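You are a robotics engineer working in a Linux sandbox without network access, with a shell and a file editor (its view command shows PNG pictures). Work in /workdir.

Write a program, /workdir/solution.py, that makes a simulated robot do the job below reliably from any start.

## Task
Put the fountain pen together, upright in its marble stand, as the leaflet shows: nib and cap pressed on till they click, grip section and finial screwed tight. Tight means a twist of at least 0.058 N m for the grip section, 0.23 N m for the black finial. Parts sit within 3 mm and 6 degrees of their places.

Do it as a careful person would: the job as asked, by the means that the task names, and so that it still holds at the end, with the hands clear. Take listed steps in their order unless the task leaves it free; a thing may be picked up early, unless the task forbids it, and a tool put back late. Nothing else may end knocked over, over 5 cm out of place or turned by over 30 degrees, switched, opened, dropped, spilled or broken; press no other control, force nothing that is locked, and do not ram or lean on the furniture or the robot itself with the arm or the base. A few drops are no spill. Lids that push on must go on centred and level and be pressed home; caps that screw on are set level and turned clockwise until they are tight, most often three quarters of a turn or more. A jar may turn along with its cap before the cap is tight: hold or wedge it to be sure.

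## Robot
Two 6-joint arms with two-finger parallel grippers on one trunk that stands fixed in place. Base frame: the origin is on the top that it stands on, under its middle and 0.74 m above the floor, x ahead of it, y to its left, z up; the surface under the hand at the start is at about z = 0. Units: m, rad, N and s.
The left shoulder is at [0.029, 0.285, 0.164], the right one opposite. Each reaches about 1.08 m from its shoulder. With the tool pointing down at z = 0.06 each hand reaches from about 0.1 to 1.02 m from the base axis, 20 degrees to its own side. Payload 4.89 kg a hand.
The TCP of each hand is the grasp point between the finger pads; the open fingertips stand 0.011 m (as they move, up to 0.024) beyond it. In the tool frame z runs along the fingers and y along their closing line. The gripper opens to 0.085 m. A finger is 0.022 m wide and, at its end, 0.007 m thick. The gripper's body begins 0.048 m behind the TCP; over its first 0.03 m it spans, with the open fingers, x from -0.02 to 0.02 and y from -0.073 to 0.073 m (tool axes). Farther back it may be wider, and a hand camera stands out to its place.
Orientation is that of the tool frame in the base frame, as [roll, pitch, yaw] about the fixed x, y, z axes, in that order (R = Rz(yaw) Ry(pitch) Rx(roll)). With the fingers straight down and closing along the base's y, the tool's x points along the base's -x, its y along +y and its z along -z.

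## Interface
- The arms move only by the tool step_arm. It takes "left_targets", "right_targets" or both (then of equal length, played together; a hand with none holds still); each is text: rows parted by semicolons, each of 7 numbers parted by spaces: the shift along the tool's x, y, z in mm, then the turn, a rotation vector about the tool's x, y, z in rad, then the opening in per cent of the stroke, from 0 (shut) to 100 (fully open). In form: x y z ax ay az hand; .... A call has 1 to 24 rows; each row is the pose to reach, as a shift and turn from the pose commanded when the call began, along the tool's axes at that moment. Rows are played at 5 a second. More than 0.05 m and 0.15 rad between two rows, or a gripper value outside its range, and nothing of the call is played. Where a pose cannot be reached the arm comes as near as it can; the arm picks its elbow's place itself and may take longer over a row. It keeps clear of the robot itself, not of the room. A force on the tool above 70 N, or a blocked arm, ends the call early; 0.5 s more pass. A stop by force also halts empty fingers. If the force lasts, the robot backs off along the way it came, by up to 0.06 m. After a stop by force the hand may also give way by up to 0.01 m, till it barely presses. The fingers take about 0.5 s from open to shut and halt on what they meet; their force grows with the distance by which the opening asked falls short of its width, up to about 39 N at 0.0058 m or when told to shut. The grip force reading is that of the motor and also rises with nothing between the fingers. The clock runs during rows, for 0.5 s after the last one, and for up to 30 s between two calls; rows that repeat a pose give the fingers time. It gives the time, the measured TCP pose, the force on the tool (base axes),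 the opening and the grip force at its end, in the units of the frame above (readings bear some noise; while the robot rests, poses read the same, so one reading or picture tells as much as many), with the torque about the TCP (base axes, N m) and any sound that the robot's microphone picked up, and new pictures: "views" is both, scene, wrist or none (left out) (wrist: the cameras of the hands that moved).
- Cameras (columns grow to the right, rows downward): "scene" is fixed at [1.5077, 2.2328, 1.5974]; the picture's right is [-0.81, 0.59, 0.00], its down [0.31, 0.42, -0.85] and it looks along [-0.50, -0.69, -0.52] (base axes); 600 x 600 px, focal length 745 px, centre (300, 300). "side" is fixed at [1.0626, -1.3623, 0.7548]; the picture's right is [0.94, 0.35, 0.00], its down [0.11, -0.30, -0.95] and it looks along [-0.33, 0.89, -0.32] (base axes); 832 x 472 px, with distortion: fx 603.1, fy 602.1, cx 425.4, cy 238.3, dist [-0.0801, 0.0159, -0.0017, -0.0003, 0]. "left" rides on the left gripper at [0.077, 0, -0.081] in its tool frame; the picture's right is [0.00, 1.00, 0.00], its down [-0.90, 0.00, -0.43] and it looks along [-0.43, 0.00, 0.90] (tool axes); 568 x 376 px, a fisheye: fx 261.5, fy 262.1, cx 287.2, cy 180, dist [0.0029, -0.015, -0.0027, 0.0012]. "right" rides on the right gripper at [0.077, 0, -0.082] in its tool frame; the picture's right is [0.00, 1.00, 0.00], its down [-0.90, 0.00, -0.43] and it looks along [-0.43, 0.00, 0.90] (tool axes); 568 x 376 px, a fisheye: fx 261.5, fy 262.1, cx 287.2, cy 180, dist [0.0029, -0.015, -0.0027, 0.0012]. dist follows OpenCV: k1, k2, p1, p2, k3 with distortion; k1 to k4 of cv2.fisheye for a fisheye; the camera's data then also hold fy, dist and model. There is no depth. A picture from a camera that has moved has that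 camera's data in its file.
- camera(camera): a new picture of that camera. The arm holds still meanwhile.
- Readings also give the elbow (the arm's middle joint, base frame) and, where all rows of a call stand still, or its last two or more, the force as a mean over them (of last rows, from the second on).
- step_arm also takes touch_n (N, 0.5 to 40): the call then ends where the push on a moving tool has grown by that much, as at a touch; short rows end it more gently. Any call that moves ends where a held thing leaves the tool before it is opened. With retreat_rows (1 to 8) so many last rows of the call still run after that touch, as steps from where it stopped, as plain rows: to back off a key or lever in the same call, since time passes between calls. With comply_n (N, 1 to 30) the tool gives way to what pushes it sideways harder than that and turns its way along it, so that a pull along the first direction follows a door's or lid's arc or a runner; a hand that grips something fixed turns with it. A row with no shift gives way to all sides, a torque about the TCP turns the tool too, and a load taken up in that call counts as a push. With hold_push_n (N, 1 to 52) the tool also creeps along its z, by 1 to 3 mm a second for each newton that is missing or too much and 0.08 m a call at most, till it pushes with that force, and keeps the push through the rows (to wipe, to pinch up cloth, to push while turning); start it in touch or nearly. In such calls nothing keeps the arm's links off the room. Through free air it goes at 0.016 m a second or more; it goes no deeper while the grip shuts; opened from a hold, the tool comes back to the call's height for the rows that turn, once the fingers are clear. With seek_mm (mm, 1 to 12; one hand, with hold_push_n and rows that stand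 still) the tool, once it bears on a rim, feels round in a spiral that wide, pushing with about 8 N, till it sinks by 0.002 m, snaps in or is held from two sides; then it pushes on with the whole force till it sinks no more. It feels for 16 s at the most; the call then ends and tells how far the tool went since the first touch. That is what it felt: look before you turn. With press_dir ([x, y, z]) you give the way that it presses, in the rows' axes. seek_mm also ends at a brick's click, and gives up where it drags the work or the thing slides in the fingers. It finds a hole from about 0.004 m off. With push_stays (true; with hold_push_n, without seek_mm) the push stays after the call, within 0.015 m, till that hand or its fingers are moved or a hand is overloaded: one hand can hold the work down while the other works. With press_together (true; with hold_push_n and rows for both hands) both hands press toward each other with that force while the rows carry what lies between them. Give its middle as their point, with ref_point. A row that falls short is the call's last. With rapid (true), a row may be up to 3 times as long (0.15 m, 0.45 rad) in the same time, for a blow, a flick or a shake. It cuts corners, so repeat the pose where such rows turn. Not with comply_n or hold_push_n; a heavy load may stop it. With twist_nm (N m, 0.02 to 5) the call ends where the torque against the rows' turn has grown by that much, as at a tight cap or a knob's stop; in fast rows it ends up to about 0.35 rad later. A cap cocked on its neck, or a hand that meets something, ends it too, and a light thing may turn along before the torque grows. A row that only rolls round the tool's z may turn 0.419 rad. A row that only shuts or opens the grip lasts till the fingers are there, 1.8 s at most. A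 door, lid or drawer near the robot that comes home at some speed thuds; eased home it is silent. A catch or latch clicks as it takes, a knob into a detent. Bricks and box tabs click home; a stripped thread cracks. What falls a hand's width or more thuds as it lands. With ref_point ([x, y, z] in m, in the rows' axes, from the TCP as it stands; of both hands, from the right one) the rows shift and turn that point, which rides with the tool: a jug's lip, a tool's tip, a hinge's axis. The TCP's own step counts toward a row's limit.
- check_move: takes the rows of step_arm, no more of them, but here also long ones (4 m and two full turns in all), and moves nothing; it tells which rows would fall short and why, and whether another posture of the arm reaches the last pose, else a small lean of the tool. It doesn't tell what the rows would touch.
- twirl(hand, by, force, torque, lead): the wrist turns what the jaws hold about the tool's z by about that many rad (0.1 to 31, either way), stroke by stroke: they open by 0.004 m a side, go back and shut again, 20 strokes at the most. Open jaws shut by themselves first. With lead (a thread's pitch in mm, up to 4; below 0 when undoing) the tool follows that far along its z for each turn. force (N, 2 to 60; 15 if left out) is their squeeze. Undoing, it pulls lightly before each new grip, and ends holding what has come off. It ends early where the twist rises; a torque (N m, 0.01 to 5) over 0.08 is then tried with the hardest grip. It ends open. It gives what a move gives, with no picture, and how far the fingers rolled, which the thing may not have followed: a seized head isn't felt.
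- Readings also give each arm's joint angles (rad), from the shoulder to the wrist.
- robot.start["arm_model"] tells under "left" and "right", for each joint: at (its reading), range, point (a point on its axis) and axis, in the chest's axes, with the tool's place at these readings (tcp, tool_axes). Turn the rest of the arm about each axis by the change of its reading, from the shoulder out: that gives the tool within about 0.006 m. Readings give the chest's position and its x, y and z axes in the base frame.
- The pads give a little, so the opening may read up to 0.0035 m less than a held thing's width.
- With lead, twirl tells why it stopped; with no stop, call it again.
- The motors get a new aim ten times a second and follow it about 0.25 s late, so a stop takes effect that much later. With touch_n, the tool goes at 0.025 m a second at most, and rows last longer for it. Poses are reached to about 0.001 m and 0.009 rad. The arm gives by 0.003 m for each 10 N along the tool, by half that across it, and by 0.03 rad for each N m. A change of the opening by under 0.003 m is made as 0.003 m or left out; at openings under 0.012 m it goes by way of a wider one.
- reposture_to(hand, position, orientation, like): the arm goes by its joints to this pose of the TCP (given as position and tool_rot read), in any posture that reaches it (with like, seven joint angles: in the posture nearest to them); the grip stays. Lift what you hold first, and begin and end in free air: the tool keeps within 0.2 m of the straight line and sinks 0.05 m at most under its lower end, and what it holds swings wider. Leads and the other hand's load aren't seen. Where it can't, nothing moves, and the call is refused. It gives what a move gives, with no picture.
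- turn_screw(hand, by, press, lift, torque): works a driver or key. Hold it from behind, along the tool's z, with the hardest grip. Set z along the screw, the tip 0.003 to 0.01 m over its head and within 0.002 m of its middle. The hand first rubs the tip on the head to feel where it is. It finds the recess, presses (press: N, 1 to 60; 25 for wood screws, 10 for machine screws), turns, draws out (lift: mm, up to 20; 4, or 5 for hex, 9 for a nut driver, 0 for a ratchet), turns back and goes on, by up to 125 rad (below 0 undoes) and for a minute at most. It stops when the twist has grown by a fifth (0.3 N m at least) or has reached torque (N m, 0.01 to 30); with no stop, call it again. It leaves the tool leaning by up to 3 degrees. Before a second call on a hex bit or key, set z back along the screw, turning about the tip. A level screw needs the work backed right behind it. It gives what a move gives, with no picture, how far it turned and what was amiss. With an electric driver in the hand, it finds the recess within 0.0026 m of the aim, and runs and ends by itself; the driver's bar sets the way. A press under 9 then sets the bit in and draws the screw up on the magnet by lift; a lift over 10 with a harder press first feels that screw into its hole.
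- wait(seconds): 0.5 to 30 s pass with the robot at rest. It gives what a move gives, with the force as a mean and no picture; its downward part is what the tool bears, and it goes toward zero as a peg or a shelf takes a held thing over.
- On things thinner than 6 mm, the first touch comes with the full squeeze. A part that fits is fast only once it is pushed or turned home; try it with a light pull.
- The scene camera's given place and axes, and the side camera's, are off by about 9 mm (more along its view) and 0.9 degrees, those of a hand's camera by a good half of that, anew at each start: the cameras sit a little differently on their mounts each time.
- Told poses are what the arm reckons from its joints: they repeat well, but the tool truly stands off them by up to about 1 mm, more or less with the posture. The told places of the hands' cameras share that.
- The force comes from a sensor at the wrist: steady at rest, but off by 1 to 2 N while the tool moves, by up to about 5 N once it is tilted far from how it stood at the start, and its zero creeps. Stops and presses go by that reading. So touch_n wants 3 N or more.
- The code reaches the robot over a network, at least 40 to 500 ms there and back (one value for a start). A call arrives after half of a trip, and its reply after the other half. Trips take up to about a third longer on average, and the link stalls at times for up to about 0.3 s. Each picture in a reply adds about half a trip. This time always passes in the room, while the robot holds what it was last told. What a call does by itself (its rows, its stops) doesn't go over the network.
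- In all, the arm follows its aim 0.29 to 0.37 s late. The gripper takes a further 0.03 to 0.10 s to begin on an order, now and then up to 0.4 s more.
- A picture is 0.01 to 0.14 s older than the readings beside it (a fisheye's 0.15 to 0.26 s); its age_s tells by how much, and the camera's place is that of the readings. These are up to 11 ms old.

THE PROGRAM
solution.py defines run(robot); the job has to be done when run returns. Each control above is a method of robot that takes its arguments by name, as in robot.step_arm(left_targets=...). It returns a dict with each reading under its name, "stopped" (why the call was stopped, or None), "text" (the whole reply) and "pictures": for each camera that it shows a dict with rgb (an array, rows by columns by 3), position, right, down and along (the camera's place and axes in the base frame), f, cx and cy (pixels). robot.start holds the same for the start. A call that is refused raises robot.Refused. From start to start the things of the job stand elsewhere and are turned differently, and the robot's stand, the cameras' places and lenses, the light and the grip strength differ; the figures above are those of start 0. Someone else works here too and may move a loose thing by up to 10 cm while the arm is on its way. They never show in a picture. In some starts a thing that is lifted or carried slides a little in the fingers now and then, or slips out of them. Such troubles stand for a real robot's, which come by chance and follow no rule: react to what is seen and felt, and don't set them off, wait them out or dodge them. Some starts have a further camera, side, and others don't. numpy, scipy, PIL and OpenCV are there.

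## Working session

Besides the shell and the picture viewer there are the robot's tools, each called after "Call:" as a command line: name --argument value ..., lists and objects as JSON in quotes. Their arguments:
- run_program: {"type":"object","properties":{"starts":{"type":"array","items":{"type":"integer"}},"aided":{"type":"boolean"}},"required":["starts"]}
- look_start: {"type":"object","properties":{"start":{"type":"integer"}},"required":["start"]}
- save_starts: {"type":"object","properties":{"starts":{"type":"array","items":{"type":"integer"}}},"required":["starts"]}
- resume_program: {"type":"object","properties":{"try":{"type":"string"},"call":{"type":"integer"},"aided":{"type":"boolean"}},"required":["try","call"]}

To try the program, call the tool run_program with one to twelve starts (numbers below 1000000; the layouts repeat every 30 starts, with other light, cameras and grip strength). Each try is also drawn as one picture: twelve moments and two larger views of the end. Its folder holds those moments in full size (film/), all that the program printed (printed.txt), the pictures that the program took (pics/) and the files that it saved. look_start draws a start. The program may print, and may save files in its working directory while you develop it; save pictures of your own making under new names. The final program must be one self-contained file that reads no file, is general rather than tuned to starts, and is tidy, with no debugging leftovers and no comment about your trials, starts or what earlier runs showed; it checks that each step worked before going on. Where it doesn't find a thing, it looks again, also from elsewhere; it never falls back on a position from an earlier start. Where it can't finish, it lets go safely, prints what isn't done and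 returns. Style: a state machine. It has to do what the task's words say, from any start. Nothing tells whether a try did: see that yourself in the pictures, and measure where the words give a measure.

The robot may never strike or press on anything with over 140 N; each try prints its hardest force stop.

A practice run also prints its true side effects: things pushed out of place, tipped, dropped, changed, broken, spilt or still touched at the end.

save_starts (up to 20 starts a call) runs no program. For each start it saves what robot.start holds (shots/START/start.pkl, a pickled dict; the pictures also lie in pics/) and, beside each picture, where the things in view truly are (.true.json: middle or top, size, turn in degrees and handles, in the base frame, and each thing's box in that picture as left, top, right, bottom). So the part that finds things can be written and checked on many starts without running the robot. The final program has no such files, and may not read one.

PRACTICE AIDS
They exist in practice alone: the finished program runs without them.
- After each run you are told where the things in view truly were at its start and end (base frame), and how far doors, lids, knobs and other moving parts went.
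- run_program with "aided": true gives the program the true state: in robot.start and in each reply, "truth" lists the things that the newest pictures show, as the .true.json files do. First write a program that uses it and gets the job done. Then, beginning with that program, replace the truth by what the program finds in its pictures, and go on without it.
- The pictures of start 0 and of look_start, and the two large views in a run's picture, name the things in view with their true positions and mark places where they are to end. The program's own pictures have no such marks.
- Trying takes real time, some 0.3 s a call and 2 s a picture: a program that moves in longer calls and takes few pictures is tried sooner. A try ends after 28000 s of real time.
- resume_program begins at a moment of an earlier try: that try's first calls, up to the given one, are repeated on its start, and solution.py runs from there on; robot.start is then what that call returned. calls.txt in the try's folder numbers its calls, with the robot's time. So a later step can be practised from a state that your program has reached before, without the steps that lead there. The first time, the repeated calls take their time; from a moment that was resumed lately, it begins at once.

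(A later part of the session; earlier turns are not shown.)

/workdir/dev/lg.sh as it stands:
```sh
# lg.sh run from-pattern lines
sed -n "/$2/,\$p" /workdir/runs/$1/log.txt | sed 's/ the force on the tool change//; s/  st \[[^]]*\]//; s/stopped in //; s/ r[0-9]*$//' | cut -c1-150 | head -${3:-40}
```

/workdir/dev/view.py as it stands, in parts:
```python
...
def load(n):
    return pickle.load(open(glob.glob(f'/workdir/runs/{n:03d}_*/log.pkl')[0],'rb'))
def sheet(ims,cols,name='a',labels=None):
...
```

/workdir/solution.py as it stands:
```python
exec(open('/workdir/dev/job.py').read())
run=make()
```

```bash
cd /workdir; bash dev/lg.sh 052_start55 "^nial VERIFY" 45; echo; bash dev/lg.sh 052_start55 "^nib VERIFY" 26; sed -n 525,540p runs/052_start55/calls.txt | cut -c1-200; cat dev/r8.py dev/r9.py dev/sim.py dev/runsim.sh
```

```text
nial VERIFY #498 t1138
  fit #500 0.88/121 all 0.81 [  0.1  -0.1 173. ] tilt 0.2 spin -0 TRUE z173 t0 y-18.0
nial REFACE #500 t1138
  fit #504 0.90/127 all 0.84 [ -0.1   0.2 162. ] tilt 0.5 spin 3 TRUE z122 t0 y0.0
nial REFACE #519 t1185
  fit #522 0.92/132 all 0.84 [ -0.1   0.1 161.9] tilt 0.5 spin 0 TRUE z122 t0 y-2.0
nial HOLD #522 t1186
  fit #529 0.64/68 all 0.80 [  0.   -0.1 172.7] tilt 0.2 spin -0 TRUE z173 t0 y-18.0
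  #532  pop F[-1.4, 1.4, 2.9] T[-0.22, 0.03, 0.02] w19.1
nial SCREW #532 t1220
  fit #534 0.53/61 all 0.72 [ -0.9   0.8 172.4] tilt 0.2 spin -0 TRUE z174 t0 y-18.0
nial SCREW #559 t1268
  fit #561 0.62/69 all 0.72 [ -0.7   0.7 170.3] tilt 0.1 spin -0 TRUE z172 t1 y-98.0
nial SCREW #579 t1309
  fit #581 0.61/71 all 0.71 [  0.    0.1 166.8] tilt 0.7 spin 0 TRUE z169 t1 y-178.0
  #599 row 4 (left hand): the torque grew by the amount   F[1.1, -0.7, 0.4] T[-0.01, 0.06, -0.09] w18.5
nial TIGHTEN #600 t1346
  #601 row 16 (left hand): the torque grew by the amount  F[-0.6, -1.0, 1.3] T[0.14, -0.02, -0.19] w18.1
nial SQUARE #606 t1360
  fit #610 0.85/150 all 0.82 [ -0.4  -0.5 162.5] tilt 0.5 spin 3 TRUE z123 t0 y2.0
nial SQUARE #623 t1392
  fit #626 0.86/144 all 0.82 [ -0.6  -0.2 162.5] tilt 0.3 spin -1 TRUE z123 t0 y-1.0
nial NEXT #626 t1394
 FINISH #626 t1394

nib VERIFY #236 t513
  fit #238 0.74/89 all 0.82 [ -0.2  -0.  117.9] tilt 0.3 spin -116 TRUE z118 t0 y-112.0
nib PRESS #238 t513
  fit #242 0.77/85 all 0.81 [ -0.2  -0.2 117.8] tilt 0.2 spin -117 TRUE z118 t0 y-112.0
  #251  snap F[1.1, -0.2, 2.6] T[0.09, 0.14, 0.01] w18.9
nib PRESS #252 t541
  fit #255 0.81/96 all 0.82 [  0.   -0.4 116.6] tilt 0.2 spin -116 TRUE z117 t0 y-113.0
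nib FACE #264 t558
  fit #270 0.67/74 all 0.80 [  0.1  -0.2 115.9] tilt 0.5 spin -87 TRUE z117 t0 y-113.0
nib FACE #278 t594
  fit #281 0.71/59 all 0.81 [  0.4  -0.1 115.8] tilt 0.3 spin -24 TRUE z117 t0 y-25.0
nib FACE #292 t615
  fit #295 0.76/61 all 0.82 [  0.3  -0.1 116.1] tilt 0.5 spin -2 TRUE z117 t0 y-1.0
nib NEXT #295 t617
cap FIND #295 t617
  seen cap 0.77(0)
cap PICK #302 t641
  grasp right 3.2 (45.0, 0.0, 0.025, 0.008) open 28
  w19.5
cap CARRY #310 t662
cap ALIGN #313 t675
  fit #315 0.84/98 all 0.80 [ -0.4  -1.7 172.7] tilt 0.0 spin 50 dhold [-0.6 -0.1  0.3] 0 st [0.6 0.1] TRUE z173 t0 y-249.0
cap ALIGN #317 t680
  fit #319 0.69/123 all 0.76 [  0.4   0.1 131.9] tilt 0.4 spin 50 dhold [ 0.1  0.  -0.3] 0 st [-0.1  0.3] TRUE z133 t0 y-249.0
cap INSERT #325 t687
cap VERIFY #328 t695
525 1202.9 s step_arm
526 1209.4 s step_arm
527 1212.8 s step_arm
528 1213.0 s camera
529 1213.2 s camera
530 1215.5 s step_arm
531 1218.2 s step_arm
532 1219.5 s step_arm
533 1219.7 s camera
534 1219.9 s camera
535 1222.4 s step_arm
536 1223.3 s step_arm
537 1224.3 s step_arm
538 1225.2 s step_arm
539 1226.2 s step_arm
540 1227.1 s step_arm
exec(open('/workdir/dev/ld.py').read())
import sys
for s in (43,56,49,51,55,34,42,45,57,50):
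    D=pickle.load(open(f'/workdir/runs/052_start{s}/states.pkl','rb'))
    state,d=loads([b for t,n,b in D['states'] if t=='nial HOLD'][0]); j=Job(R0); restore(j,d)
    T=j.planner.teams(FINIAL); h,H,way=T[0]; z=H[:3,2]; a=apply(H,[0,0,finger_tip(CAP.width)-0.01])
    print(s,j.scene.stand[:2,3].round(3),h,'az %.0f lean %.0f z %.1f'%(azimuth_of(z),angle(z,-EZ),a[2]*1e3),way,flush=True)
exec(open('/workdir/dev/ld.py').read())
import sys
for x,y in ((0.455,0),(0.455,0.05),(0.455,0.1),(0.505,0),(0.505,0.05),(0.505,0.1)):
    j=Job(R0); sc=j.scene; sc.site=sc.board=sc.stand=pose([x,y,MAT_TOP]); sc.untouched=set()
    for p in PARTS: sc.pen[p]=pose((p.seat+(p.thread if p is FINIAL else 0))*EZ)
    print(x,y)
    for hand in HANDS:
        space=j.mover.space(hand,CAP.width+2*GAPE,sc.pen)
        for lean in (90,85,78,70,60):
            ok=[]
            for az in range(-180,180,8):
                H=pose(0.115*EZ)@backed(aimed(az,lean,180),finger_tip(CAP.width)-0.008)
                if space.room(*[sc.stand@backed(H,b) for b in (0,0.02,0.04)])>0.005:
                    way=j.planner.twist(OTHER[hand],FINIAL,np.arange(0,360,30),-160,j.mover.swept(hand,[sc.stand@H],CAP.width+GAPE))
                    if way and way[1]<=-80: ok.append(az)
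            print('  ',hand,lean,ok,flush=True)
"""planning-only simulation of the whole job from the true layout: python sim.py flip starts..."""
exec(open('/workdir/dev/ld.py').read())
import sys,json,types
def truth(s):
    d={}
    for f in glob.glob(f'/workdir/shots/{s%30}/pics/*.true.json'):
        for t in json.load(open(f))['things']: d[t['name']]=t
    return d
def true_pose(p,tr,flip=0):
    T=turn(EZ,tr['yaw']+(270 if p is CLIP else 90+flip))@(p.rests[1] if p is CLIP else p.rests[0]); m=p.middle(T)
    return shifted(T,[tr['centre'][0]-m[0],tr['centre'][1]-m[1],MAT_TOP])
class Sim(Job):
    def __init__(s,n,flip,mess=None):
        super().__init__(R0); t=truth(n); sc=s.scene; c=t['marble pen stand']['centre']; sc.site=sc.board=sc.stand=pose([c[0],c[1],MAT_TOP]); s.out=[]; s.nrows=0; s.minroom=(1,'')
        for p in PARTS: sc.loose[p]=sc.board@p.holder if p.holder is not None else true_pose(p,t[NAMES[p.name]],flip)
        if mess: mess(sc)
        rig=s.rig; s.twisted=0
        def rows(hand,steps,openings=None,**o):
            here=rig.tool(hand); T=here@steps[-1]; s.nrows+=len(steps)+3
            for S in steps:
                if rig.arms[hand].joints(here@S) is None: s.out.append('UNREACH:%s %s'%(s.tag,np.round(rig.arms[hand].joints(here@S,False),2))); break
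            rig.read[hand+'_position']=T[:3,3]; rig.read[hand+'_tool_rot']=Rotation.from_matrix(T[:3,:3]).as_euler('xyz')
            if openings: rig.opening[hand]=openings[-1]
            if rig.opening[hand]>0: rig.read[hand+'_grip_width']=rig.opening[hand]
            if 'hold_push_n' in o: rig.heard+='snap'
            if 'twist_nm' in o:
                s.twisted+=1
                if s.scene.pen[s.part][2,3]<s.part.seat+0.0019: return 'twist'
        rig.rows=rows; rig.mend_posture=lambda *a:None
        for h in HANDS: rows(h,[inv(rig.tool(h))@s.mover.PARKED[h]])
    def grip(s,hand,width): s.rig.opening[hand]=0; s.rig.read[hand+'_grip_width']=width
    def look(s,hand): return types.SimpleNamespace(T=s.rig.tool(hand)@MOUNT)
    def note(s,*a): return 1
    def take(s,part,g):
        hold=inv(g.tool)@s.scene.loose[part]; s.reach(g.hand,g.tool); s.grip(g.hand,g.width); s.scene.held[g.hand]=part,hold; del s.scene.loose[part]; s.scene.untouched.discard(part); s.rig.shift(g.hand,0.04*EZ)
        s.out.append('%s%s'%(g.hand[0].upper(),int(g.style[0]) if g.style else '~'))
    def fit_pen(s,hand,part,guesses,enough=0):
        sc=s.scene; P=apply(sc.stand,[0,0,part.entry]); C=[(s.rig.tool(h)@MOUNT)[:3,3] for h in (hand,OTHER[hand])]
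        key=s.tag.split()[-1]
        if (key=='ALIGN' and s.visits[State.ALIGN]==2) or (key in('FACE','REFACE','SQUARE') and s.visits[State[key]]==1) or key=='PRESS':
            d=np.linalg.norm(C[1]-P); a=angle(C[0]-P,C[1]-P); s.out.append('%s%d/%d%s'%(key[0].lower(),d*100,a,'!!' if d>0.27 or not 35<a<150 else ''))
        pen=dict(sc.pen)
        if part in pen: pen[part]=guesses[0]
        return types.SimpleNamespace(axis=sc.stand,hold=sc.held.get(hand,[0,0])[1],pen=pen,support_of=lambda p:(1,100),shows=lambda *a:True)
    def go(s):
        state=State.NEXT
        while state is not State.DONE:
            s.tag=(s.part.name[-4:].strip() if s.todo and s.part else '')+' '+state.name
            if state is State.FIND and s.visits[State.FIND]==0: s.out.append('|'+s.part.name[-4:].strip())
            if state in(State.SHOVE,State.GIVE_UP,State.SEARCH): s.out.append(state.name)
            state=s.step(state)
            if state is State.RECOVER: s.out.append('TROUBLE[%s: %s]'%(s.tag,s.trouble if isinstance(s.trouble,Trouble) else ''.join(traceback.format_exception(s.trouble))[-600:]))
            if s.visits[State.RECOVER]>2: break
if __name__=='__main__':
  for n in map(int,sys.argv[2:]):
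    t0=time.time(); s=Sim(n,int(sys.argv[1]))
    with contextlib.redirect_stdout(io.StringIO()): s.go()
    print(n,' '.join(s.out),'rows',s.nrows,'%.0fs'%(time.time()-t0),flush=True)
# runsim.sh flip "a b c" "d e f"
export OMP_NUM_THREADS=1 PYTHONWARNINGS=ignore
timeout 570 python sim.py $1 $2 > ../tmp/sa.txt 2>&1 &
timeout 570 python sim.py $1 $3 > ../tmp/sb.txt 2>&1; wait; cat ../tmp/sa.txt ../tmp/sb.txt | sed 's/ p5[0-9]\/[0-9]*!!//g' | cut -c1-500
```

```bash
cd /workdir; cat src/s40_arm.py; bash dev/lg.sh 052_start51 "^nial HOLD" 30
```

```text
# ---------------------------------------------------------------------------
# The arms: joints, and room to move in
# ---------------------------------------------------------------------------

class Arm:
    """Joint model of an arm in its usual posture: elbow up, wrist not flipped."""

    UPPER, FORE, SHOULDER, ASIDE, WRIST, TOOL = 0.425, 0.392, 0.138, 0.134, 0.1, 0.242

    def __init__(self, start, hand):
        model = start["arm_model"][hand]
        self.mirror = np.array([1.0, -SIDE[hand], 1.0])
        self.base = (np.array(model["point"][0]) + start["chest position"]) * self.mirror
        self.low, self.high = np.delete(np.array(model["range"]), 2, axis=0).T + [[0.06], [-0.06]]
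        self.low[2], self.low[4], self.high[4] = 0.3, 0.3, np.pi - 0.3

    def forward(self, q):
        """The tool's pose, and the line through the middles of the links."""
        out, side = heading(np.degrees(q[0])), heading(np.degrees(q[0]) + 90)
        elbow = self.base + self.UPPER * (np.sin(q[1]) * out + np.cos(q[1]) * EZ)
        wrist = elbow + self.FORE * (np.sin(q[1] + q[2]) * out + np.cos(q[1] + q[2]) * EZ)
        dip = q[1] + q[2] - q[3]
        link = np.cos(dip) * out - np.sin(dip) * EZ
        centre = wrist + self.ASIDE * side + self.WRIST * link
        z = np.cos(q[4]) * side - np.sin(q[4]) * (np.sin(dip) * out + np.cos(dip) * EZ)
        x = -np.cos(q[5]) * link - np.sin(q[5]) * np.cross(z, link)
        chain = np.array([self.base + self.SHOULDER * side, elbow + self.SHOULDER * side, elbow, wrist,
                          wrist + self.ASIDE * side, wrist + self.ASIDE * side - 0.02 * link, centre,
                          centre - 0.02 * z, centre + 0.13 * z])
        return pose((centre + self.TOOL * z) * self.mirror, axes(z * self.mirror, x * self.mirror)), chain * self.mirror

    def ahead(self, q):
        """How far the wrist is out from the base's axis; near it, the arm would have to swing round."""
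        return self.UPPER * np.sin(q[1]) + self.FORE * np.sin(q[1] + q[2]) + self.WRIST * np.cos(q[1] + q[2] - q[3])

    def joints(self, T, strict=True):
        """Joint angles for a pose of the tool, or None; strictly, only inside their ranges."""
        x, z = T[:3, 0] * self.mirror, T[:3, 2] * self.mirror
        centre = T[:3, 3] * self.mirror - self.TOOL * z - self.base
        radius = np.hypot(*centre[:2])
        if radius < self.ASIDE + 0.05:
            return None
        pan = np.arctan2(centre[1], centre[0]) - np.arcsin(self.ASIDE / radius)
        out, side = heading(np.degrees(pan)), heading(np.degrees(pan) + 90)
        dip = np.arctan2(-z @ out, -z[2])
        link = np.cos(dip) * out - np.sin(dip) * EZ
        wrist = centre - self.WRIST * link
        ahead, up = wrist @ out, wrist[2]
        cosine = (ahead ** 2 + up ** 2 - self.UPPER ** 2 - self.FORE ** 2) / (2 * self.UPPER * self.FORE)
        if abs(cosine) > 1:
            return None
        elbow = np.arccos(cosine)
        lift = np.arctan2(ahead, up) - np.arctan2(self.FORE * np.sin(elbow), self.UPPER + self.FORE * cosine)
        q = np.array([pan, lift, elbow, (lift + elbow - dip + 1.33) % (2 * np.pi) - 1.33,
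                      np.arccos(np.clip(z @ side, -1, 1)), np.arctan2(-x @ np.cross(z, link), -x @ link)])
        return q if not strict or ((q > self.low) & (q < self.high)).all() else None


LINKS = [(0.054, 22), (0.064, 4), (0.046, 12), (0.048, 5), (0.048, 1), (0.046, 4), (0.046, 1), (0.046, 6)]
LONG_LINKS, FOREARM = slice(0, 43), slice(30, 43)


def link_balls(chain):
    """Balls (x, y, z, radius) that cover an arm down to its gripper, its shoulder's cap and its elbow's berth."""
    inward = chain[1] - chain[2]
    return np.vstack([np.r_[chain[0] + 0.15 * inward, 0.06], np.r_[chain[1] + 0.2 * inward, 0.09]]
                     + [np.c_[a + np.outer(np.arange(n + 1) / n, b - a), np.full(n + 1, radius)]
                        for a, b, (radius, n) in zip(chain, chain[1:], LINKS)])


def finger_tip(width):
    """How far beyond the TCP the fingers end at an opening."""
    return -0.0327 + np.sqrt(0.05715 ** 2 - (width / 2 - 0.0064) ** 2)


def hand_balls(width):
    """Balls that cover a gripper at an opening, in the tool's frame; its pads are bare points."""
    w, tip = width / 2 / MM, finger_tip(width) / MM
    knuckle = np.array([w + 29, tip - 46])
    elbow = np.array([63 + 0.05 * w, -58 - 0.52 * w])
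    finger = [(x, w + y, tip - z, 0) for x in (-11, -5.5, 0, 5.5, 11) for y in (0, 7.5) for z in (0, 5, 11, 18, 27, 37)]
    finger += [(x, w + 10, tip - z, 4.5) for x in (-4, 4) for z in (9, 16, 23, 30)]
    finger += [(x, w + y, tip - 45, 8) for x in (-12, 0, 12) for y in (10, 24)]
    finger += [(x, *(knuckle + t * (elbow - knuckle)), 8) for x in (-10, 10) for t in (0.25, 0.5, 0.75, 1)]
    finger += [(x, (w + 10) * (1 - t) + 14 * t, (tip - 45) * (1 - t) - 70 * t, 9) for x in (-12, 12) for t in (0.33, 0.66)]
    finger += [(0, 22, -70, 24), (0, 45, -72, 16)]
    body = [(0, 0, -100, 40), (-48, 0, -92, 21), (-48, 0, -112, 21), (52, 0, -104, 10), (66, 0, -98, 10), (83, 0, -92, 22)]
    finger = np.array(finger)
    return np.vstack([finger, finger * [1, -1, 1, 1], body]) * MM


@functools.lru_cache(maxsize=64)
def hand_shape(width):
    """A gripper as the cameras see it: only the inner faces of its pads give edges."""
    w, tip = width / 2 / MM + 0.08, finger_tip(width) / MM
    finger = [(-10.3, 10.3, w, w + 1.3, tip - 37.5, tip, PAD), (-10.31, 10.31, w + 1.3, w + 7.5, tip - 37.5, tip + 0.01, DIM),
              (-9, 9, w + 6, w + 17, tip - 42, tip - 2, DIM), (-22, 22, w - 1, w + 39, tip - 55, tip - 39, DIM),
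              (-20, 20, 0, 75, -90, tip - 50, DIM)]
    mirrored = [(x0, x1, -y0, -y1, *rest) for x0, x1, y0, y1, *rest in finger]
    return Shape(boxes=finger + mirrored + [(-42, 42, -42, 42, -290, -50, DIM), (-70, 100, -20, 20, -125, -95, DIM)])


def placed(T, balls):
    return np.c_[apply(T, balls[:, :3]), balls[:, 3]]


class Solids:
    """Boxes (pose, half sizes) and drums (pose, radius, half height), each with a margin to keep."""

    def __init__(self, boxes=(), drums=()):
        self.boxes, self.drums = list(boxes), list(drums)
        items = self.boxes + [(T, (r, r, half), margin) for T, r, half, margin in drums]
        frames = np.array([inv(T) for T, _, _ in items])
        self.R, self.p = frames[:, :3, :3], frames[:, :3, 3:]
        self.half = np.array([half for _, half, _ in items])[..., None]
        self.margin = np.array([margin for _, _, margin in items])[:, None]

    @classmethod
    def of(cls, bodies, boxes=()):
        """The solids that cover some (shape, pose) bodies, along with further boxes."""
        return cls([*boxes, *[(T @ pose(middle), half, 0.0) for shape, T in bodies for middle, half in shape.boxes()]],
                   [(T @ pose(z * EZ), r, half, 0.0) for shape, T in bodies for z, r, half in shape.drums()])

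    def distances(self, points):
        """From each solid, less its margin, to each point."""
        d = np.abs(self.R @ points.T + self.p)
        drums = d[len(self.boxes):]
        drums[:, 0] = np.sqrt(drums[:, 0] ** 2 + drums[:, 1] ** 2)
        drums[:, 1] = -1.0
        d -= self.half
        return np.sqrt((np.maximum(d, 0) ** 2).sum(1)) + np.minimum(d.max(1), 0) - self.margin

    def room(self, balls):
        return (self.distances(balls[:, :3]) - balls[:, 3]).min()

    def near(self, point, reach):
        close = self.distances(point[None])[:, 0] < reach
        return Solids(itertools.compress(self.boxes, close), list(itertools.compress(self.drums, close[len(self.boxes):])))


def room_between(a, b):
    """The least distance between two sets of balls."""
    square = (a[:, :3] ** 2).sum(1)[:, None] + (b[:, :3] ** 2).sum(1) - 2 * a[:, :3] @ b[:, :3].T
    return (np.sqrt(np.maximum(square, 0)) - a[:, 3:] - b[:, 3]).min()
nial HOLD #476 t1027
  fit #482 0.71/84 all 0.83 [ -0.2   0.1 172.7] tilt 0.3 spin -20 TRUE z173 t0 y-20.0
nial SCREW #485 t1064
  fit #487 0.62/80 all 0.71 [  0.    0.3 172.6] tilt 0.8 spin -20 TRUE z173 t0 y-20.0
nial SCREW #507 t1108
  fit #509 0.69/85 all 0.73 [ -0.4   0.8 170.3] tilt 0.4 spin 0 TRUE z171 t0 y-99.0
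nial SCREW #528 t1151
  fit #530 0.60/75 all 0.73 [ -0.    0.  166.9] tilt 0.6 spin -0 TRUE z169 t0 y-180.0
  #535  pop F[0.7, -0.3, 1.1] T[-0.07, 0.18, -0.01] w18.5
  #536  snap F[1.8, -1.2, -0.1] T[0.05, 0.14, 0.03] w18.5
  #542 row 5 (left hand): the torque grew by the amount   F[-0.5, -0.5, -1.2] T[0.12, 0.01, -0.08] w18.5
nial TIGHTEN #543 t1182
  #546 row 3 (left hand): the torque grew by the amount   F[0.0, 0.2, -0.5] T[-0.04, 0.05, -0.21] w17.9
nial SQUARE #551 t1202
  fit #556 0.90/117 all 0.83 [ -0.4   0.2 161.9] tilt 0.1 spin -10 TRUE z122 t0 y-10.0
nial SQUARE #566 t1243
  fit #571 0.90/118 all 0.84 [ -0.4   0.2 161.8] tilt 0.4 spin -0 TRUE z122 t0 y0.0
nial NEXT #571 t1252
 FINISH #571 t1252
```

```bash
cd /workdir; for s in 34 50; do echo == $s; grep -n "" runs/052_start$s/log.txt | sed -n '/nib VERIFY/,/cap FIND/p' | cut -d: -f2- | sed 's/ st \[[^]]*\]//; s/ r[0-9]*$//' | cut -c1-140 | grep -v "^nib FACE"; sed -n '/^nial VERIFY/,$p' runs/052_start$s/log.txt | sed 's/ st \[[^]]*\]//; s/ r[0-9]*$//' | cut -c1-140 | grep -v "^nial SCREW"; done; cd dev; OMP_NUM_THREADS=1 PYTHONWARNINGS=ignore timeout 500 python r9.py | grep -v " 60 \| 70 \| 78 "
```

```text
== 34
nib VERIFY #237 t615
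  fit #239 0.61/105 all 0.73 [ -0.3  -0.2 118.3] tilt 0.4 spin -134  TRUE z118 t0 y-144.0
nib PRESS #239 t615
  fit #243 0.44/72 all 0.66 [ -0.3  -0.2 118.1] tilt 0.8 spin -143  TRUE z118 t0 y-144.0
  #252  snap F[0.7, 0.5, 2.5] T[-0.07, 0.07, -0.02] w18.7
nib PRESS #253 t650
  fit #256 0.50/75 all 0.69 [ -0.6  -0.2 117.4] tilt 0.5 spin -145  TRUE z117 t0 y-144.0
  fit #276 0.71/83 all 0.80 [ -0.4  -0.4 116.7] tilt 0.3 spin -148  TRUE z117 t0 y-144.0
  fit #290 0.75/91 all 0.80 [  0.4   0.1 116.9] tilt 0.3 spin 0  TRUE z117 t0 y4.0
nib NEXT #290 t733
cap FIND #290 t733
nial VERIFY #416 t1045
  fit #418 0.77/102 all 0.84 [ -0.    0.1 173.1] tilt 0.6 spin 0  TRUE z173 t0 y34.0
nial REFACE #418 t1045
  fit #422 0.78/141 all 0.81 [  0.1  -0.2 162.1] tilt 1.1 spin -1  TRUE z122 t0 y0.0
nial HOLD #422 t1056
  fit #428 0.82/87 all 0.83 [ -0.2   0.3 172.6] tilt 0.3 spin 0  TRUE z173 t0 y34.0
  fit #433 0.69/80 all 0.76 [ -0.3   0.4 172.7] tilt 0.4 spin 0  TRUE z173 t0 y34.0
  fit #452 0.69/80 all 0.74 [ -0.3   0.6 170.5] tilt 0.6 spin 0  TRUE z171 t0 y-47.0
  fit #472 0.68/76 all 0.72 [  0.1   0.1 166.7] tilt 1.3 spin 0  TRUE z169 t0 y-127.0
  #486 stopped in row 4 (left hand): the torque grew by the amount   F[1.8, 1.2, 0.1] T[-0.15, 0.19, -0.13] w18.0
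nial TIGHTEN #487 t1232
  #488 stopped in row 18 (left hand): the torque grew by the amount  F[0.0, 0.1, 0.2] T[0.0, 0.09, -0.12] w18.0
nial SQUARE #493 t1250
  fit #497 0.85/107 all 0.84 [ -0.2  -0.1 162.2] tilt 0.3 spin -11  TRUE z122 t0 y-10.0
nial SQUARE #506 t1285
  fit #509 0.86/143 all 0.83 [ -0.2   0.1 162.2] tilt 0.1 spin -1  TRUE z122 t0 y1.0
nial NEXT #509 t1287
 FINISH #509 t1287
== 50
nib VERIFY #270 t618
  fit #272 0.77/98 all 0.84 [  0.    0.2 118.4] tilt 0.3 spin -52  TRUE z118 t0 y-54.0
nib PRESS #272 t618
  fit #278 0.98/29 all 0.82 [ -0.    0.  117.7] tilt 0.5 spin -56  TRUE z118 t0 y-54.0
  #283  snap F[-0.8, 0.8, 12.1] T[0.02, -0.02, 0.0] w10.5
  fit #290 0.89/60 all 0.83 [  0.   -0.  116.3] tilt 0.5 spin -54  TRUE z117 t0 y-53.0
  fit #311 0.78/57 all 0.81 [  0.1   0.1 116.3] tilt 0.8 spin -7  TRUE z117 t0 y1.0
  fit #331 0.72/53 all 0.81 [  0.2   0.2 116.1] tilt 0.7 spin 9  TRUE z117 t0 y8.0
  fit #350 0.77/57 all 0.82 [  0.1   0.1 116.6] tilt 0.4 spin -6  TRUE z117 t0 y0.0
  fit #362 0.72/56 all 0.81 [  0.1   0.1 116.2] tilt 0.5 spin 6  TRUE z117 t0 y6.0
  fit #376 0.75/58 all 0.82 [  0.2   0.1 116.3] tilt 0.3 spin -0  TRUE z117 t0 y0.0
nib NEXT #376 t797
cap FIND #376 t797
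nial VERIFY #514 t1146
  fit #516 0.80/75 all 0.81 [  0.1   0.  172.7] tilt 0.1 spin 20  TRUE z173 t0 y-103.0
nial REFACE #516 t1146
  fit #523 0.89/88 all 0.81 [  0.   -0.2 161.6] tilt 0.6 spin -4  TRUE z122 t0 y-1.0
nial REFACE #536 t1210
  fit #539 0.89/87 all 0.81 [ -0.    0.1 161.6] tilt 0.4 spin 2  TRUE z122 t0 y3.0
nial REFACE #547 t1231
  fit #552 0.92/90 all 0.81 [ -0.2   0.1 161.7] tilt 0.6 spin -3  TRUE z122 t0 y1.0
nial REFACE #560 t1271
  fit #563 0.89/91 all 0.81 [ -0.    0.1 161.7] tilt 0.4 spin -2  TRUE z122 t0 y3.0
nial HOLD #563 t1273
  fit #569 0.77/80 all 0.84 [  0.    0.1 172.8] tilt 0.2 spin 20  TRUE z173 t0 y-105.0
  fit #574 0.71/78 all 0.80 [ -0.2   0.1 172.9] tilt 0.5 spin 20  TRUE z173 t0 y-105.0
  fit #592 0.76/82 all 0.80 [ -0.5  -0.1 170.5] tilt 0.4 spin 0  TRUE z171 t0 y-185.0
  fit #610 0.64/68 all 0.77 [  0.1  -0.  166.9] tilt 0.7 spin 0  TRUE z169 t0 y-265.0
  #628 stopped in row 5 (right hand): the torque grew by the amount  F[-0.2, -0.5, -0.4] T[-0.04, -0.03, -0.1] w18.1
nial TIGHTEN #629 t1435
  #632 stopped in row 5 (right hand): the torque grew by the amount  F[1.2, 0.0, -0.1] T[0.08, 0.09, -0.23] w18.1
nial SQUARE #637 t1457
  fit #641 0.84/113 all 0.80 [ -0.3   0.3 162.3] tilt 0.4 spin -6  TRUE z122 t0 y-5.0
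nial SQUARE #650 t1487
  fit #653 0.86/142 all 0.81 [ -0.3  -0.1 162.2] tilt 0.2 spin 1  TRUE z122 t0 y1.0
nial NEXT #653 t1489
 FINISH #653 t1489
0.455 0
   left 90 [-124, -116]
   left 85 [-124, -116]
   right 90 [116, 124]
   right 85 [116, 124]
0.455 0.05
   left 90 []
   left 85 []
   right 90 [124, 132, 140, 148, 156, 164, 172]
   right 85 [124, 132, 140, 148, 156, 164, 172]
0.455 0.1
   left 90 []
   left 85 []
   right 90 [132, 140, 148, 156, 164]
   right 85 [124, 132, 140, 148, 156, 164]
0.505 0
   left 90 [-124, -116]
   left 85 [-132, -124, -116]
   right 90 [116, 124]
   right 85 [116, 124, 132]
0.505 0.05
   left 90 []
   left 85 []
   right 90 [124, 132, 140, 148, 156]
   right 85 [124, 132, 140, 148, 156]
0.505 0.1
   left 90 []
   left 85 []
   right 90 [124, 132, 140, 148]
   right 85 [124, 132, 140, 148, 156]
```

```bash
cd /workdir; ls tmp | grep -i "leaf\|png" | head -40; ls start0/pics shots/0/pics; ls pics | head; cat start0/pics/000_side.json | head -c 600; echo; python -c "
import json
for t in json.load(open('shots/0/pics/000_side.true.json'))['things']: print(t)
" | cut -c1-420
```

```text
a.png
b.png
clip117_-60.png
clip117_60.png
clip297_-60.png
clip297_60.png
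g106.png
g286.png
n-110.png
n-70.png
n110.png
n70.png
r1.png
shots/0/pics:
000_left.json
000_left.png
000_left.true.json
000_right.json
000_right.png
000_right.true.json
000_scene.json
000_scene.png
000_scene.true.json
000_side.json
000_side.png
000_side.true.json

start0/pics:
000_left.json
000_left.png
000_right.json
000_right.png
000_scene.json
000_scene.png
000_side.json
000_side.png
{"position": [1.0626, -1.3623, 0.7548], "right": [0.9385, 0.3454, 0.0], "down": [0.109, -0.2962, -0.9489], "along": [-0.3277, 0.8905, -0.3156], "f": 603.1, "cx": 425.4, "cy": 238.3, "fy": 602.1, "dist": [-0.0801, 0.0159, -0.0017, -0.0003, 0], "model": "radial", "age_s": 0.038}
{'name': 'pen barrel', 'centre': [0.595, -0.12, 0.053], 'size': [0.016, 0.016, 0.079], 'yaw': 90.0, 'tilt': 0, 'foot_top_z': [0.013, 0.092], 'box': [418, 330, 425, 353]}
{'name': 'ink cartridge', 'centre': [0.595, -0.2, 0.05], 'size': [0.007, 0.007, 0.073], 'yaw': 90.0, 'tilt': 0, 'foot_top_z': [0.013, 0.086], 'box': [407, 347, 411, 367]}
{'name': 'gold band', 'centre': [0.495, -0.12, 0.024], 'size': [0.02, 0.02, 0.006], 'yaw': 90.0, 'tilt': 0, 'foot_top_z': [0.021, 0.027], 'box': [380, 345, 388, 351]}
{'name': 'pocket clip', 'centre': [0.532, -0.096, 0.018], 'size': [0.02, 0.023, 0.045], 'yaw': 49.0, 'tilt': 91, 'foot_top_z': [0.003, 0.033], 'box': [394, 347, 408, 356]}
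{'name': 'grip section', 'centre': [0.581, 0.011, 0.016], 'size': [0.016, 0.016, 0.028], 'yaw': 90.0, 'tilt': 91, 'foot_top_z': [0.007, 0.026], 'box': [428, 331, 439, 338]}
{'name': 'gold nib', 'centre': [0.428, 0.156, 0.014], 'size': [0.01, 0.01, 0.039], 'yaw': 37.0, 'tilt': 90, 'foot_top_z': [0.008, 0.02]}
{'name': 'teal pen cap', 'centre': [0.525, 0.235, 0.019], 'size': [0.02, 0.02, 0.076], 'yaw': 142.0, 'tilt': 90, 'foot_top_z': [0.006, 0.032], 'box': [430, 293, 453, 303]}
{'name': 'black finial', 'centre': [0.622, 0.122, 0.018], 'size': [0.018, 0.018, 0.018], 'yaw': -46.0, 'tilt': 0, 'foot_top_z': [0.009, 0.027], 'box': [457, 315, 463, 323]}
{'name': 'marble pen stand', 'centre': [0.505, 0.0, 0.035], 'size': [0.1, 0.08, 0.052], 'yaw': 90.0, 'tilt': 0, 'foot_top_z': [0.009, 0.061], 'box': [385, 314, 425, 344]}
{'name': 'fountain pen board', 'centre': [0.515, 0.0, 0.03], 'size': [0.76, 0.36, 0.059], 'yaw': 90.0, 'tilt': 0, 'foot_top_z': [0.0, 0.059], 'box': [273, 277, 506, 431]}
{'name': 'fountain pen leaflet', 'centre': [0.239, 0.0, 0.133], 'size': [0.42, 0.193, 0.265], 'yaw': 90.0, 'tilt': 0, 'foot_top_z': [0.0, 0.265], 'box': [246, 212, 380, 362]}
```

View /workdir/start0/pics/000_scene.png

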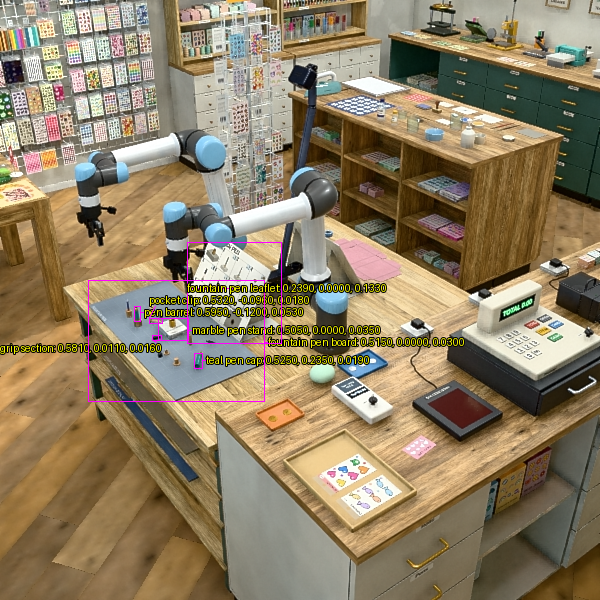

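```bash
cd /workdir; ls runs | head -20; ls runs/001* runs/002* runs/003*; find runs -name "*.png" | wc -l; find runs -name "*.png" | grep -v film.png | head -20
```

```text
004_start0
005_start0
006_start20
007_start0
008_start0
008_start20
009_start13
009_start19
009_start21
009_start25
009_start4
009_start8
010_start0
011_start0
012_start0
013_start0
014_start0
015_start0
016_start0
017_start0
77ls: cannot access 'runs/001*': No such file or directory
ls: cannot access 'runs/002*': No such file or directory
ls: cannot access 'runs/003*': No such file or directory
```

```bash
cd /workdir; ls -la runs/004_start0 runs/005_start0 runs/006_start20 runs/007_start0; ls -la tmp | head -40; ls pics | head -3; cat dev/view.py | head -30
```

```text
runs/004_start0:
total 8708
drwxr-xr-x  2 agent agent    4096 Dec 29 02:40 .
drwxr-xr-x 79 agent agent    4096 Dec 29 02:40 ..
-rw-r--r--  1 agent agent     493 Jan  1  1970 calls.txt
-rw-r--r--  1 agent agent 1168761 Jan  1  1970 film.png
-rw-r--r--  1 agent agent 7724650 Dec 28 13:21 log.pkl
-rw-r--r--  1 agent agent    3651 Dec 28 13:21 printed.txt
-rw-r--r--  1 agent agent    3392 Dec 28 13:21 solution.py

runs/005_start0:
total 19484
drwxr-xr-x  2 agent agent     4096 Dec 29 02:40 .
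drwxr-xr-x 79 agent agent     4096 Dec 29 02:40 ..
-rw-r--r--  1 agent agent     1327 Jan  1  1970 calls.txt
-rw-r--r--  1 agent agent  1306937 Jan  1  1970 film.png
-rw-r--r--  1 agent agent 18615079 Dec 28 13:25 log.pkl
-rw-r--r--  1 agent agent     4166 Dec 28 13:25 printed.txt
-rw-r--r--  1 agent agent     1504 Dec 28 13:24 solution.py

runs/006_start20:
total 19596
drwxr-xr-x  2 agent agent     4096 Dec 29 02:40 .
drwxr-xr-x 79 agent agent     4096 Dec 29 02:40 ..
-rw-r--r--  1 agent agent     1748 Jan  1  1970 calls.txt
-rw-r--r--  1 agent agent  1368022 Jan  1  1970 film.png
-rw-r--r--  1 agent agent 18673320 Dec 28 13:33 log.pkl
-rw-r--r--  1 agent agent     5117 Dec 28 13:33 printed.txt
-rw-r--r--  1 agent agent     2172 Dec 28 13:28 solution.py

runs/007_start0:
total 1228
drwxr-xr-x  2 agent agent    4096 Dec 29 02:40 .
drwxr-xr-x 79 agent agent    4096 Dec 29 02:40 ..
-rw-r--r--  1 agent agent    1635 Jan  1  1970 calls.txt
-rw-r--r--  1 agent agent 1228192 Jan  1  1970 film.png
-rw-r--r--  1 agent agent   11066 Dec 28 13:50 printed.txt
-rw-r--r--  1 agent agent    1543 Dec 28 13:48 solution.py
total 72156
drwxr-xr-x 4 agent agent     4096 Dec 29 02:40 .
drwxr-xr-x 9 agent agent     4096 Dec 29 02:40 ..
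-rw-r--r-- 1 agent agent 30775023 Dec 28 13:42 V6.pkl
-rw-r--r-- 1 agent agent 35903140 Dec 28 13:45 V6r.pkl
-rw-r--r-- 1 agent agent   752955 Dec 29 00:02 a.png
-rw-r--r-- 1 agent agent   669773 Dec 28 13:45 b.png
-rw-r--r-- 1 agent agent      801 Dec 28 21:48 b1.py
-rw-r--r-- 1 agent agent      478 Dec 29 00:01 b2.py
-rw-r--r-- 1 agent agent     1605 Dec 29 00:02 b3.py
-rw-r--r-- 1 agent agent   722372 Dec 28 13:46 clip117_-60.png
-rw-r--r-- 1 agent agent   710959 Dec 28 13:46 clip117_60.png
-rw-r--r-- 1 agent agent      278 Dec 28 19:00 clip25.pkl
-rw-r--r-- 1 agent agent   710355 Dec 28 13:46 clip297_-60.png
-rw-r--r-- 1 agent agent   716476 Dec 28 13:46 clip297_60.png
-rw-r--r-- 1 agent agent      278 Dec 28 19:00 clip4.pkl
-rw-r--r-- 1 agent agent   147375 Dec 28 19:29 cm.pkl
-rw-r--r-- 1 agent agent        1 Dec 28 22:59 count
-rw-r--r-- 1 agent agent      361 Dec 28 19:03 e.py
-rw-r--r-- 1 agent agent   328556 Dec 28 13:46 g106.png
-rw-r--r-- 1 agent agent     2517 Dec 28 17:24 g1_0.txt
-rw-r--r-- 1 agent agent      316 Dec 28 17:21 g1_1.txt
-rw-r--r-- 1 agent agent     1266 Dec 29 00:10 g1a.txt
-rw-r--r-- 1 agent agent     1273 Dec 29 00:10 g1b.txt
-rw-r--r-- 1 agent agent   329418 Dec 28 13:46 g286.png
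-rw-r--r-- 1 agent agent      665 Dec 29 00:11 g9a.txt
-rw-r--r-- 1 agent agent      675 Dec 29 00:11 g9b.txt
-rw-r--r-- 1 agent agent     4503 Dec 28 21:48 mon.txt
-rw-r--r-- 1 agent agent      559 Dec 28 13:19 montage.py
-rw-r--r-- 1 agent agent   261888 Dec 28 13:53 n-110.png
-rw-r--r-- 1 agent agent   261724 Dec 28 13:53 n-70.png
-rw-r--r-- 1 agent agent   261520 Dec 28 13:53 n110.png
-rw-r--r-- 1 agent agent   260328 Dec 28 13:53 n70.png
-rw-r--r-- 1 agent agent   948754 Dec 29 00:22 r1.png
-rw-r--r-- 1 agent agent     5420 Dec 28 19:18 s56.pkl
-rw-r--r-- 1 agent agent     1188 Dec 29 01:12 sa.txt
-rw-r--r-- 1 agent agent     1182 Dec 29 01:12 sb.txt
drwxr-xr-x 2 agent agent     4096 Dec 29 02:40 src_032
drwxr-xr-x 2 agent agent     4096 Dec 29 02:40 src_052
-rw-r--r-- 1 agent agent      420 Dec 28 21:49 y2.py
import pickle,numpy as np,cv2,glob
from PIL import Image
def load(n):
    return pickle.load(open(glob.glob(f'/workdir/runs/{n:03d}_*/log.pkl')[0],'rb'))
def sheet(ims,cols,name='a',labels=None):
    h=max(i.shape[0] for i in ims); w=max(i.shape[1] for i in ims)
    rows=(len(ims)+cols-1)//cols
    W=np.zeros((rows*h,cols*w,3),np.uint8)
    for k,i in enumerate(ims):
        if i.ndim==2: i=np.dstack([i]*3)
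        i=np.ascontiguousarray(i).astype(np.uint8).copy()
        if labels: cv2.putText(i,str(labels[k]),(3,14),cv2.FONT_HERSHEY_SIMPLEX,0.45,(255,255,0),1,cv2.LINE_AA)
        W[k//cols*h:k//cols*h+i.shape[0],k%cols*w:k%cols*w+i.shape[1]]=i
    Image.fromarray(W).save(f'/workdir/tmp/{name}.png')
def zoom(im,c,r,s,ry=None):
    ry=ry or r
    M=np.array([[s,0,s*(r-c[0])],[0,s,s*(ry-c[1])]],float)
    return cv2.warpAffine(im,M,(int(2*r*s),int(2*ry*s)),flags=cv2.INTER_CUBIC)
def gam(im,g=0.6): return (255*(im/255.)**g).astype(np.uint8)
```

```bash
cd /workdir; cat runs/005_start0/solution.py | head -30; cd dev; python -c "
from view import *
for n in (4,5):
    L=load(n); print(n,type(L),len(L)); 
    ims=[]
    for d in L:
        if isinstance(d,dict):
            for k,p in (d.get('pictures') or {}).items(): ims.append(p['rgb'])
            if 'rgb' in d: ims.append(d['rgb'])
    print(len(ims), type(L[0]), list(L[0])[:12] if isinstance(L[0],dict) else [type(x) for x in L[0]])
    if ims: sheet([cv2.resize(i,(284,188)) for i in ims],6,'leaf%d'%n,list(range(len(ims))))
"
```

```text
import sys; sys.path.insert(0,'/workdir/dev')
from kin import *
def run(robot):
    d = Dev(robot)
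    d.goto('right', [0.55, -0.08, 0.2], DOWN, hold=1); d.brief('right')
    d.goto('left', [0.55, 0.17, 0.28], tool(-90, 0))
    d.goto('left', [0.55, 0.10, 0.22], tool(-90, 70), hold=2); d.brief('left')
    d.pic('left', 'g')
    for yaw, o in ((45, 100), (90, 100), (90, 20), (-45,20), (-90, 20), (-90,0)):
        d.goto('right', [0.55, -0.08, 0.2], Rz(rad(yaw)) @ DOWN, o=o, hold=4); d.brief('right')
        d.pic('left', 'g')
    for o in (0, 10, 20, 30, 50, 75, 100):
        d.goto('right', [0.55, -0.08, 0.2], Rz(rad(-90)) @ DOWN, o=o, hold=4); d.brief('right')
        d.pic('left', 'o'); d.pic('right', 'own')
    d.goto('left', [0.55, 0.25, 0.3], tool(-90, 0))
    d.goto('right', [0.55, -0.35, 0.3], DOWN)
    parts = dict(nib=[0.428,0.156,0.014], cap=[0.525,0.235,0.019], fin=[0.622,0.122,0.018], grip=[0.581,0.011,0.016], clip=[0.532,-0.096,0.018])
    h = 'left'
    d.goto(h, [0.5, 0.2, 0.2], tool(0, 0), o=60)
    for n, azs in (('nib', (37, -53, -143)), ('cap', (-38, -128, 52)), ('fin', (0, 60))):
        c = np.array(parts[n])
        for az in azs:
            R = tool(az, 30)
            cam = c - 0.075 * tool(az, 35)[:, 2]
            p = cam - R @ [0.077, 0, -0.081]
            p[2] = max(p[2], 0.065)
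            d.goto(h, p + [0, 0, 0.07], R); d.goto(h, p, R, hold=2, touch_n=8); d.brief(h, n)
            d.pic(h, n)
            d.goto(h, p + [0, 0, 0.07], R)
    d.save()
4 <class 'list'> 12
0 <class 'dict'> ['tag', 'cam', 'pic', 'read']
5 <class 'list'> 29
0 <class 'dict'> ['tag', 'cam', 'pic', 'read']
```

```bash
cd /workdir/dev; python -c "
from view import *
L=load(4); print([(d['tag'],d['cam']) for d in L])
sheet([cv2.resize(d['pic']['rgb'],(378,250)) for d in L],4,'a',[str(i)+d['tag'] for i,d in enumerate(L)])
"
```

```text
[('leaf', 'left'), ('leaf', 'left'), ('leaf', 'left'), ('leaf', 'left'), ('leaf', 'left'), ('leaf', 'left'), ('leaf', 'left'), ('leaf', 'left'), ('leaf', 'left'), ('leaf', 'left'), ('leaf', 'left'), ('leaf', 'left')]
```

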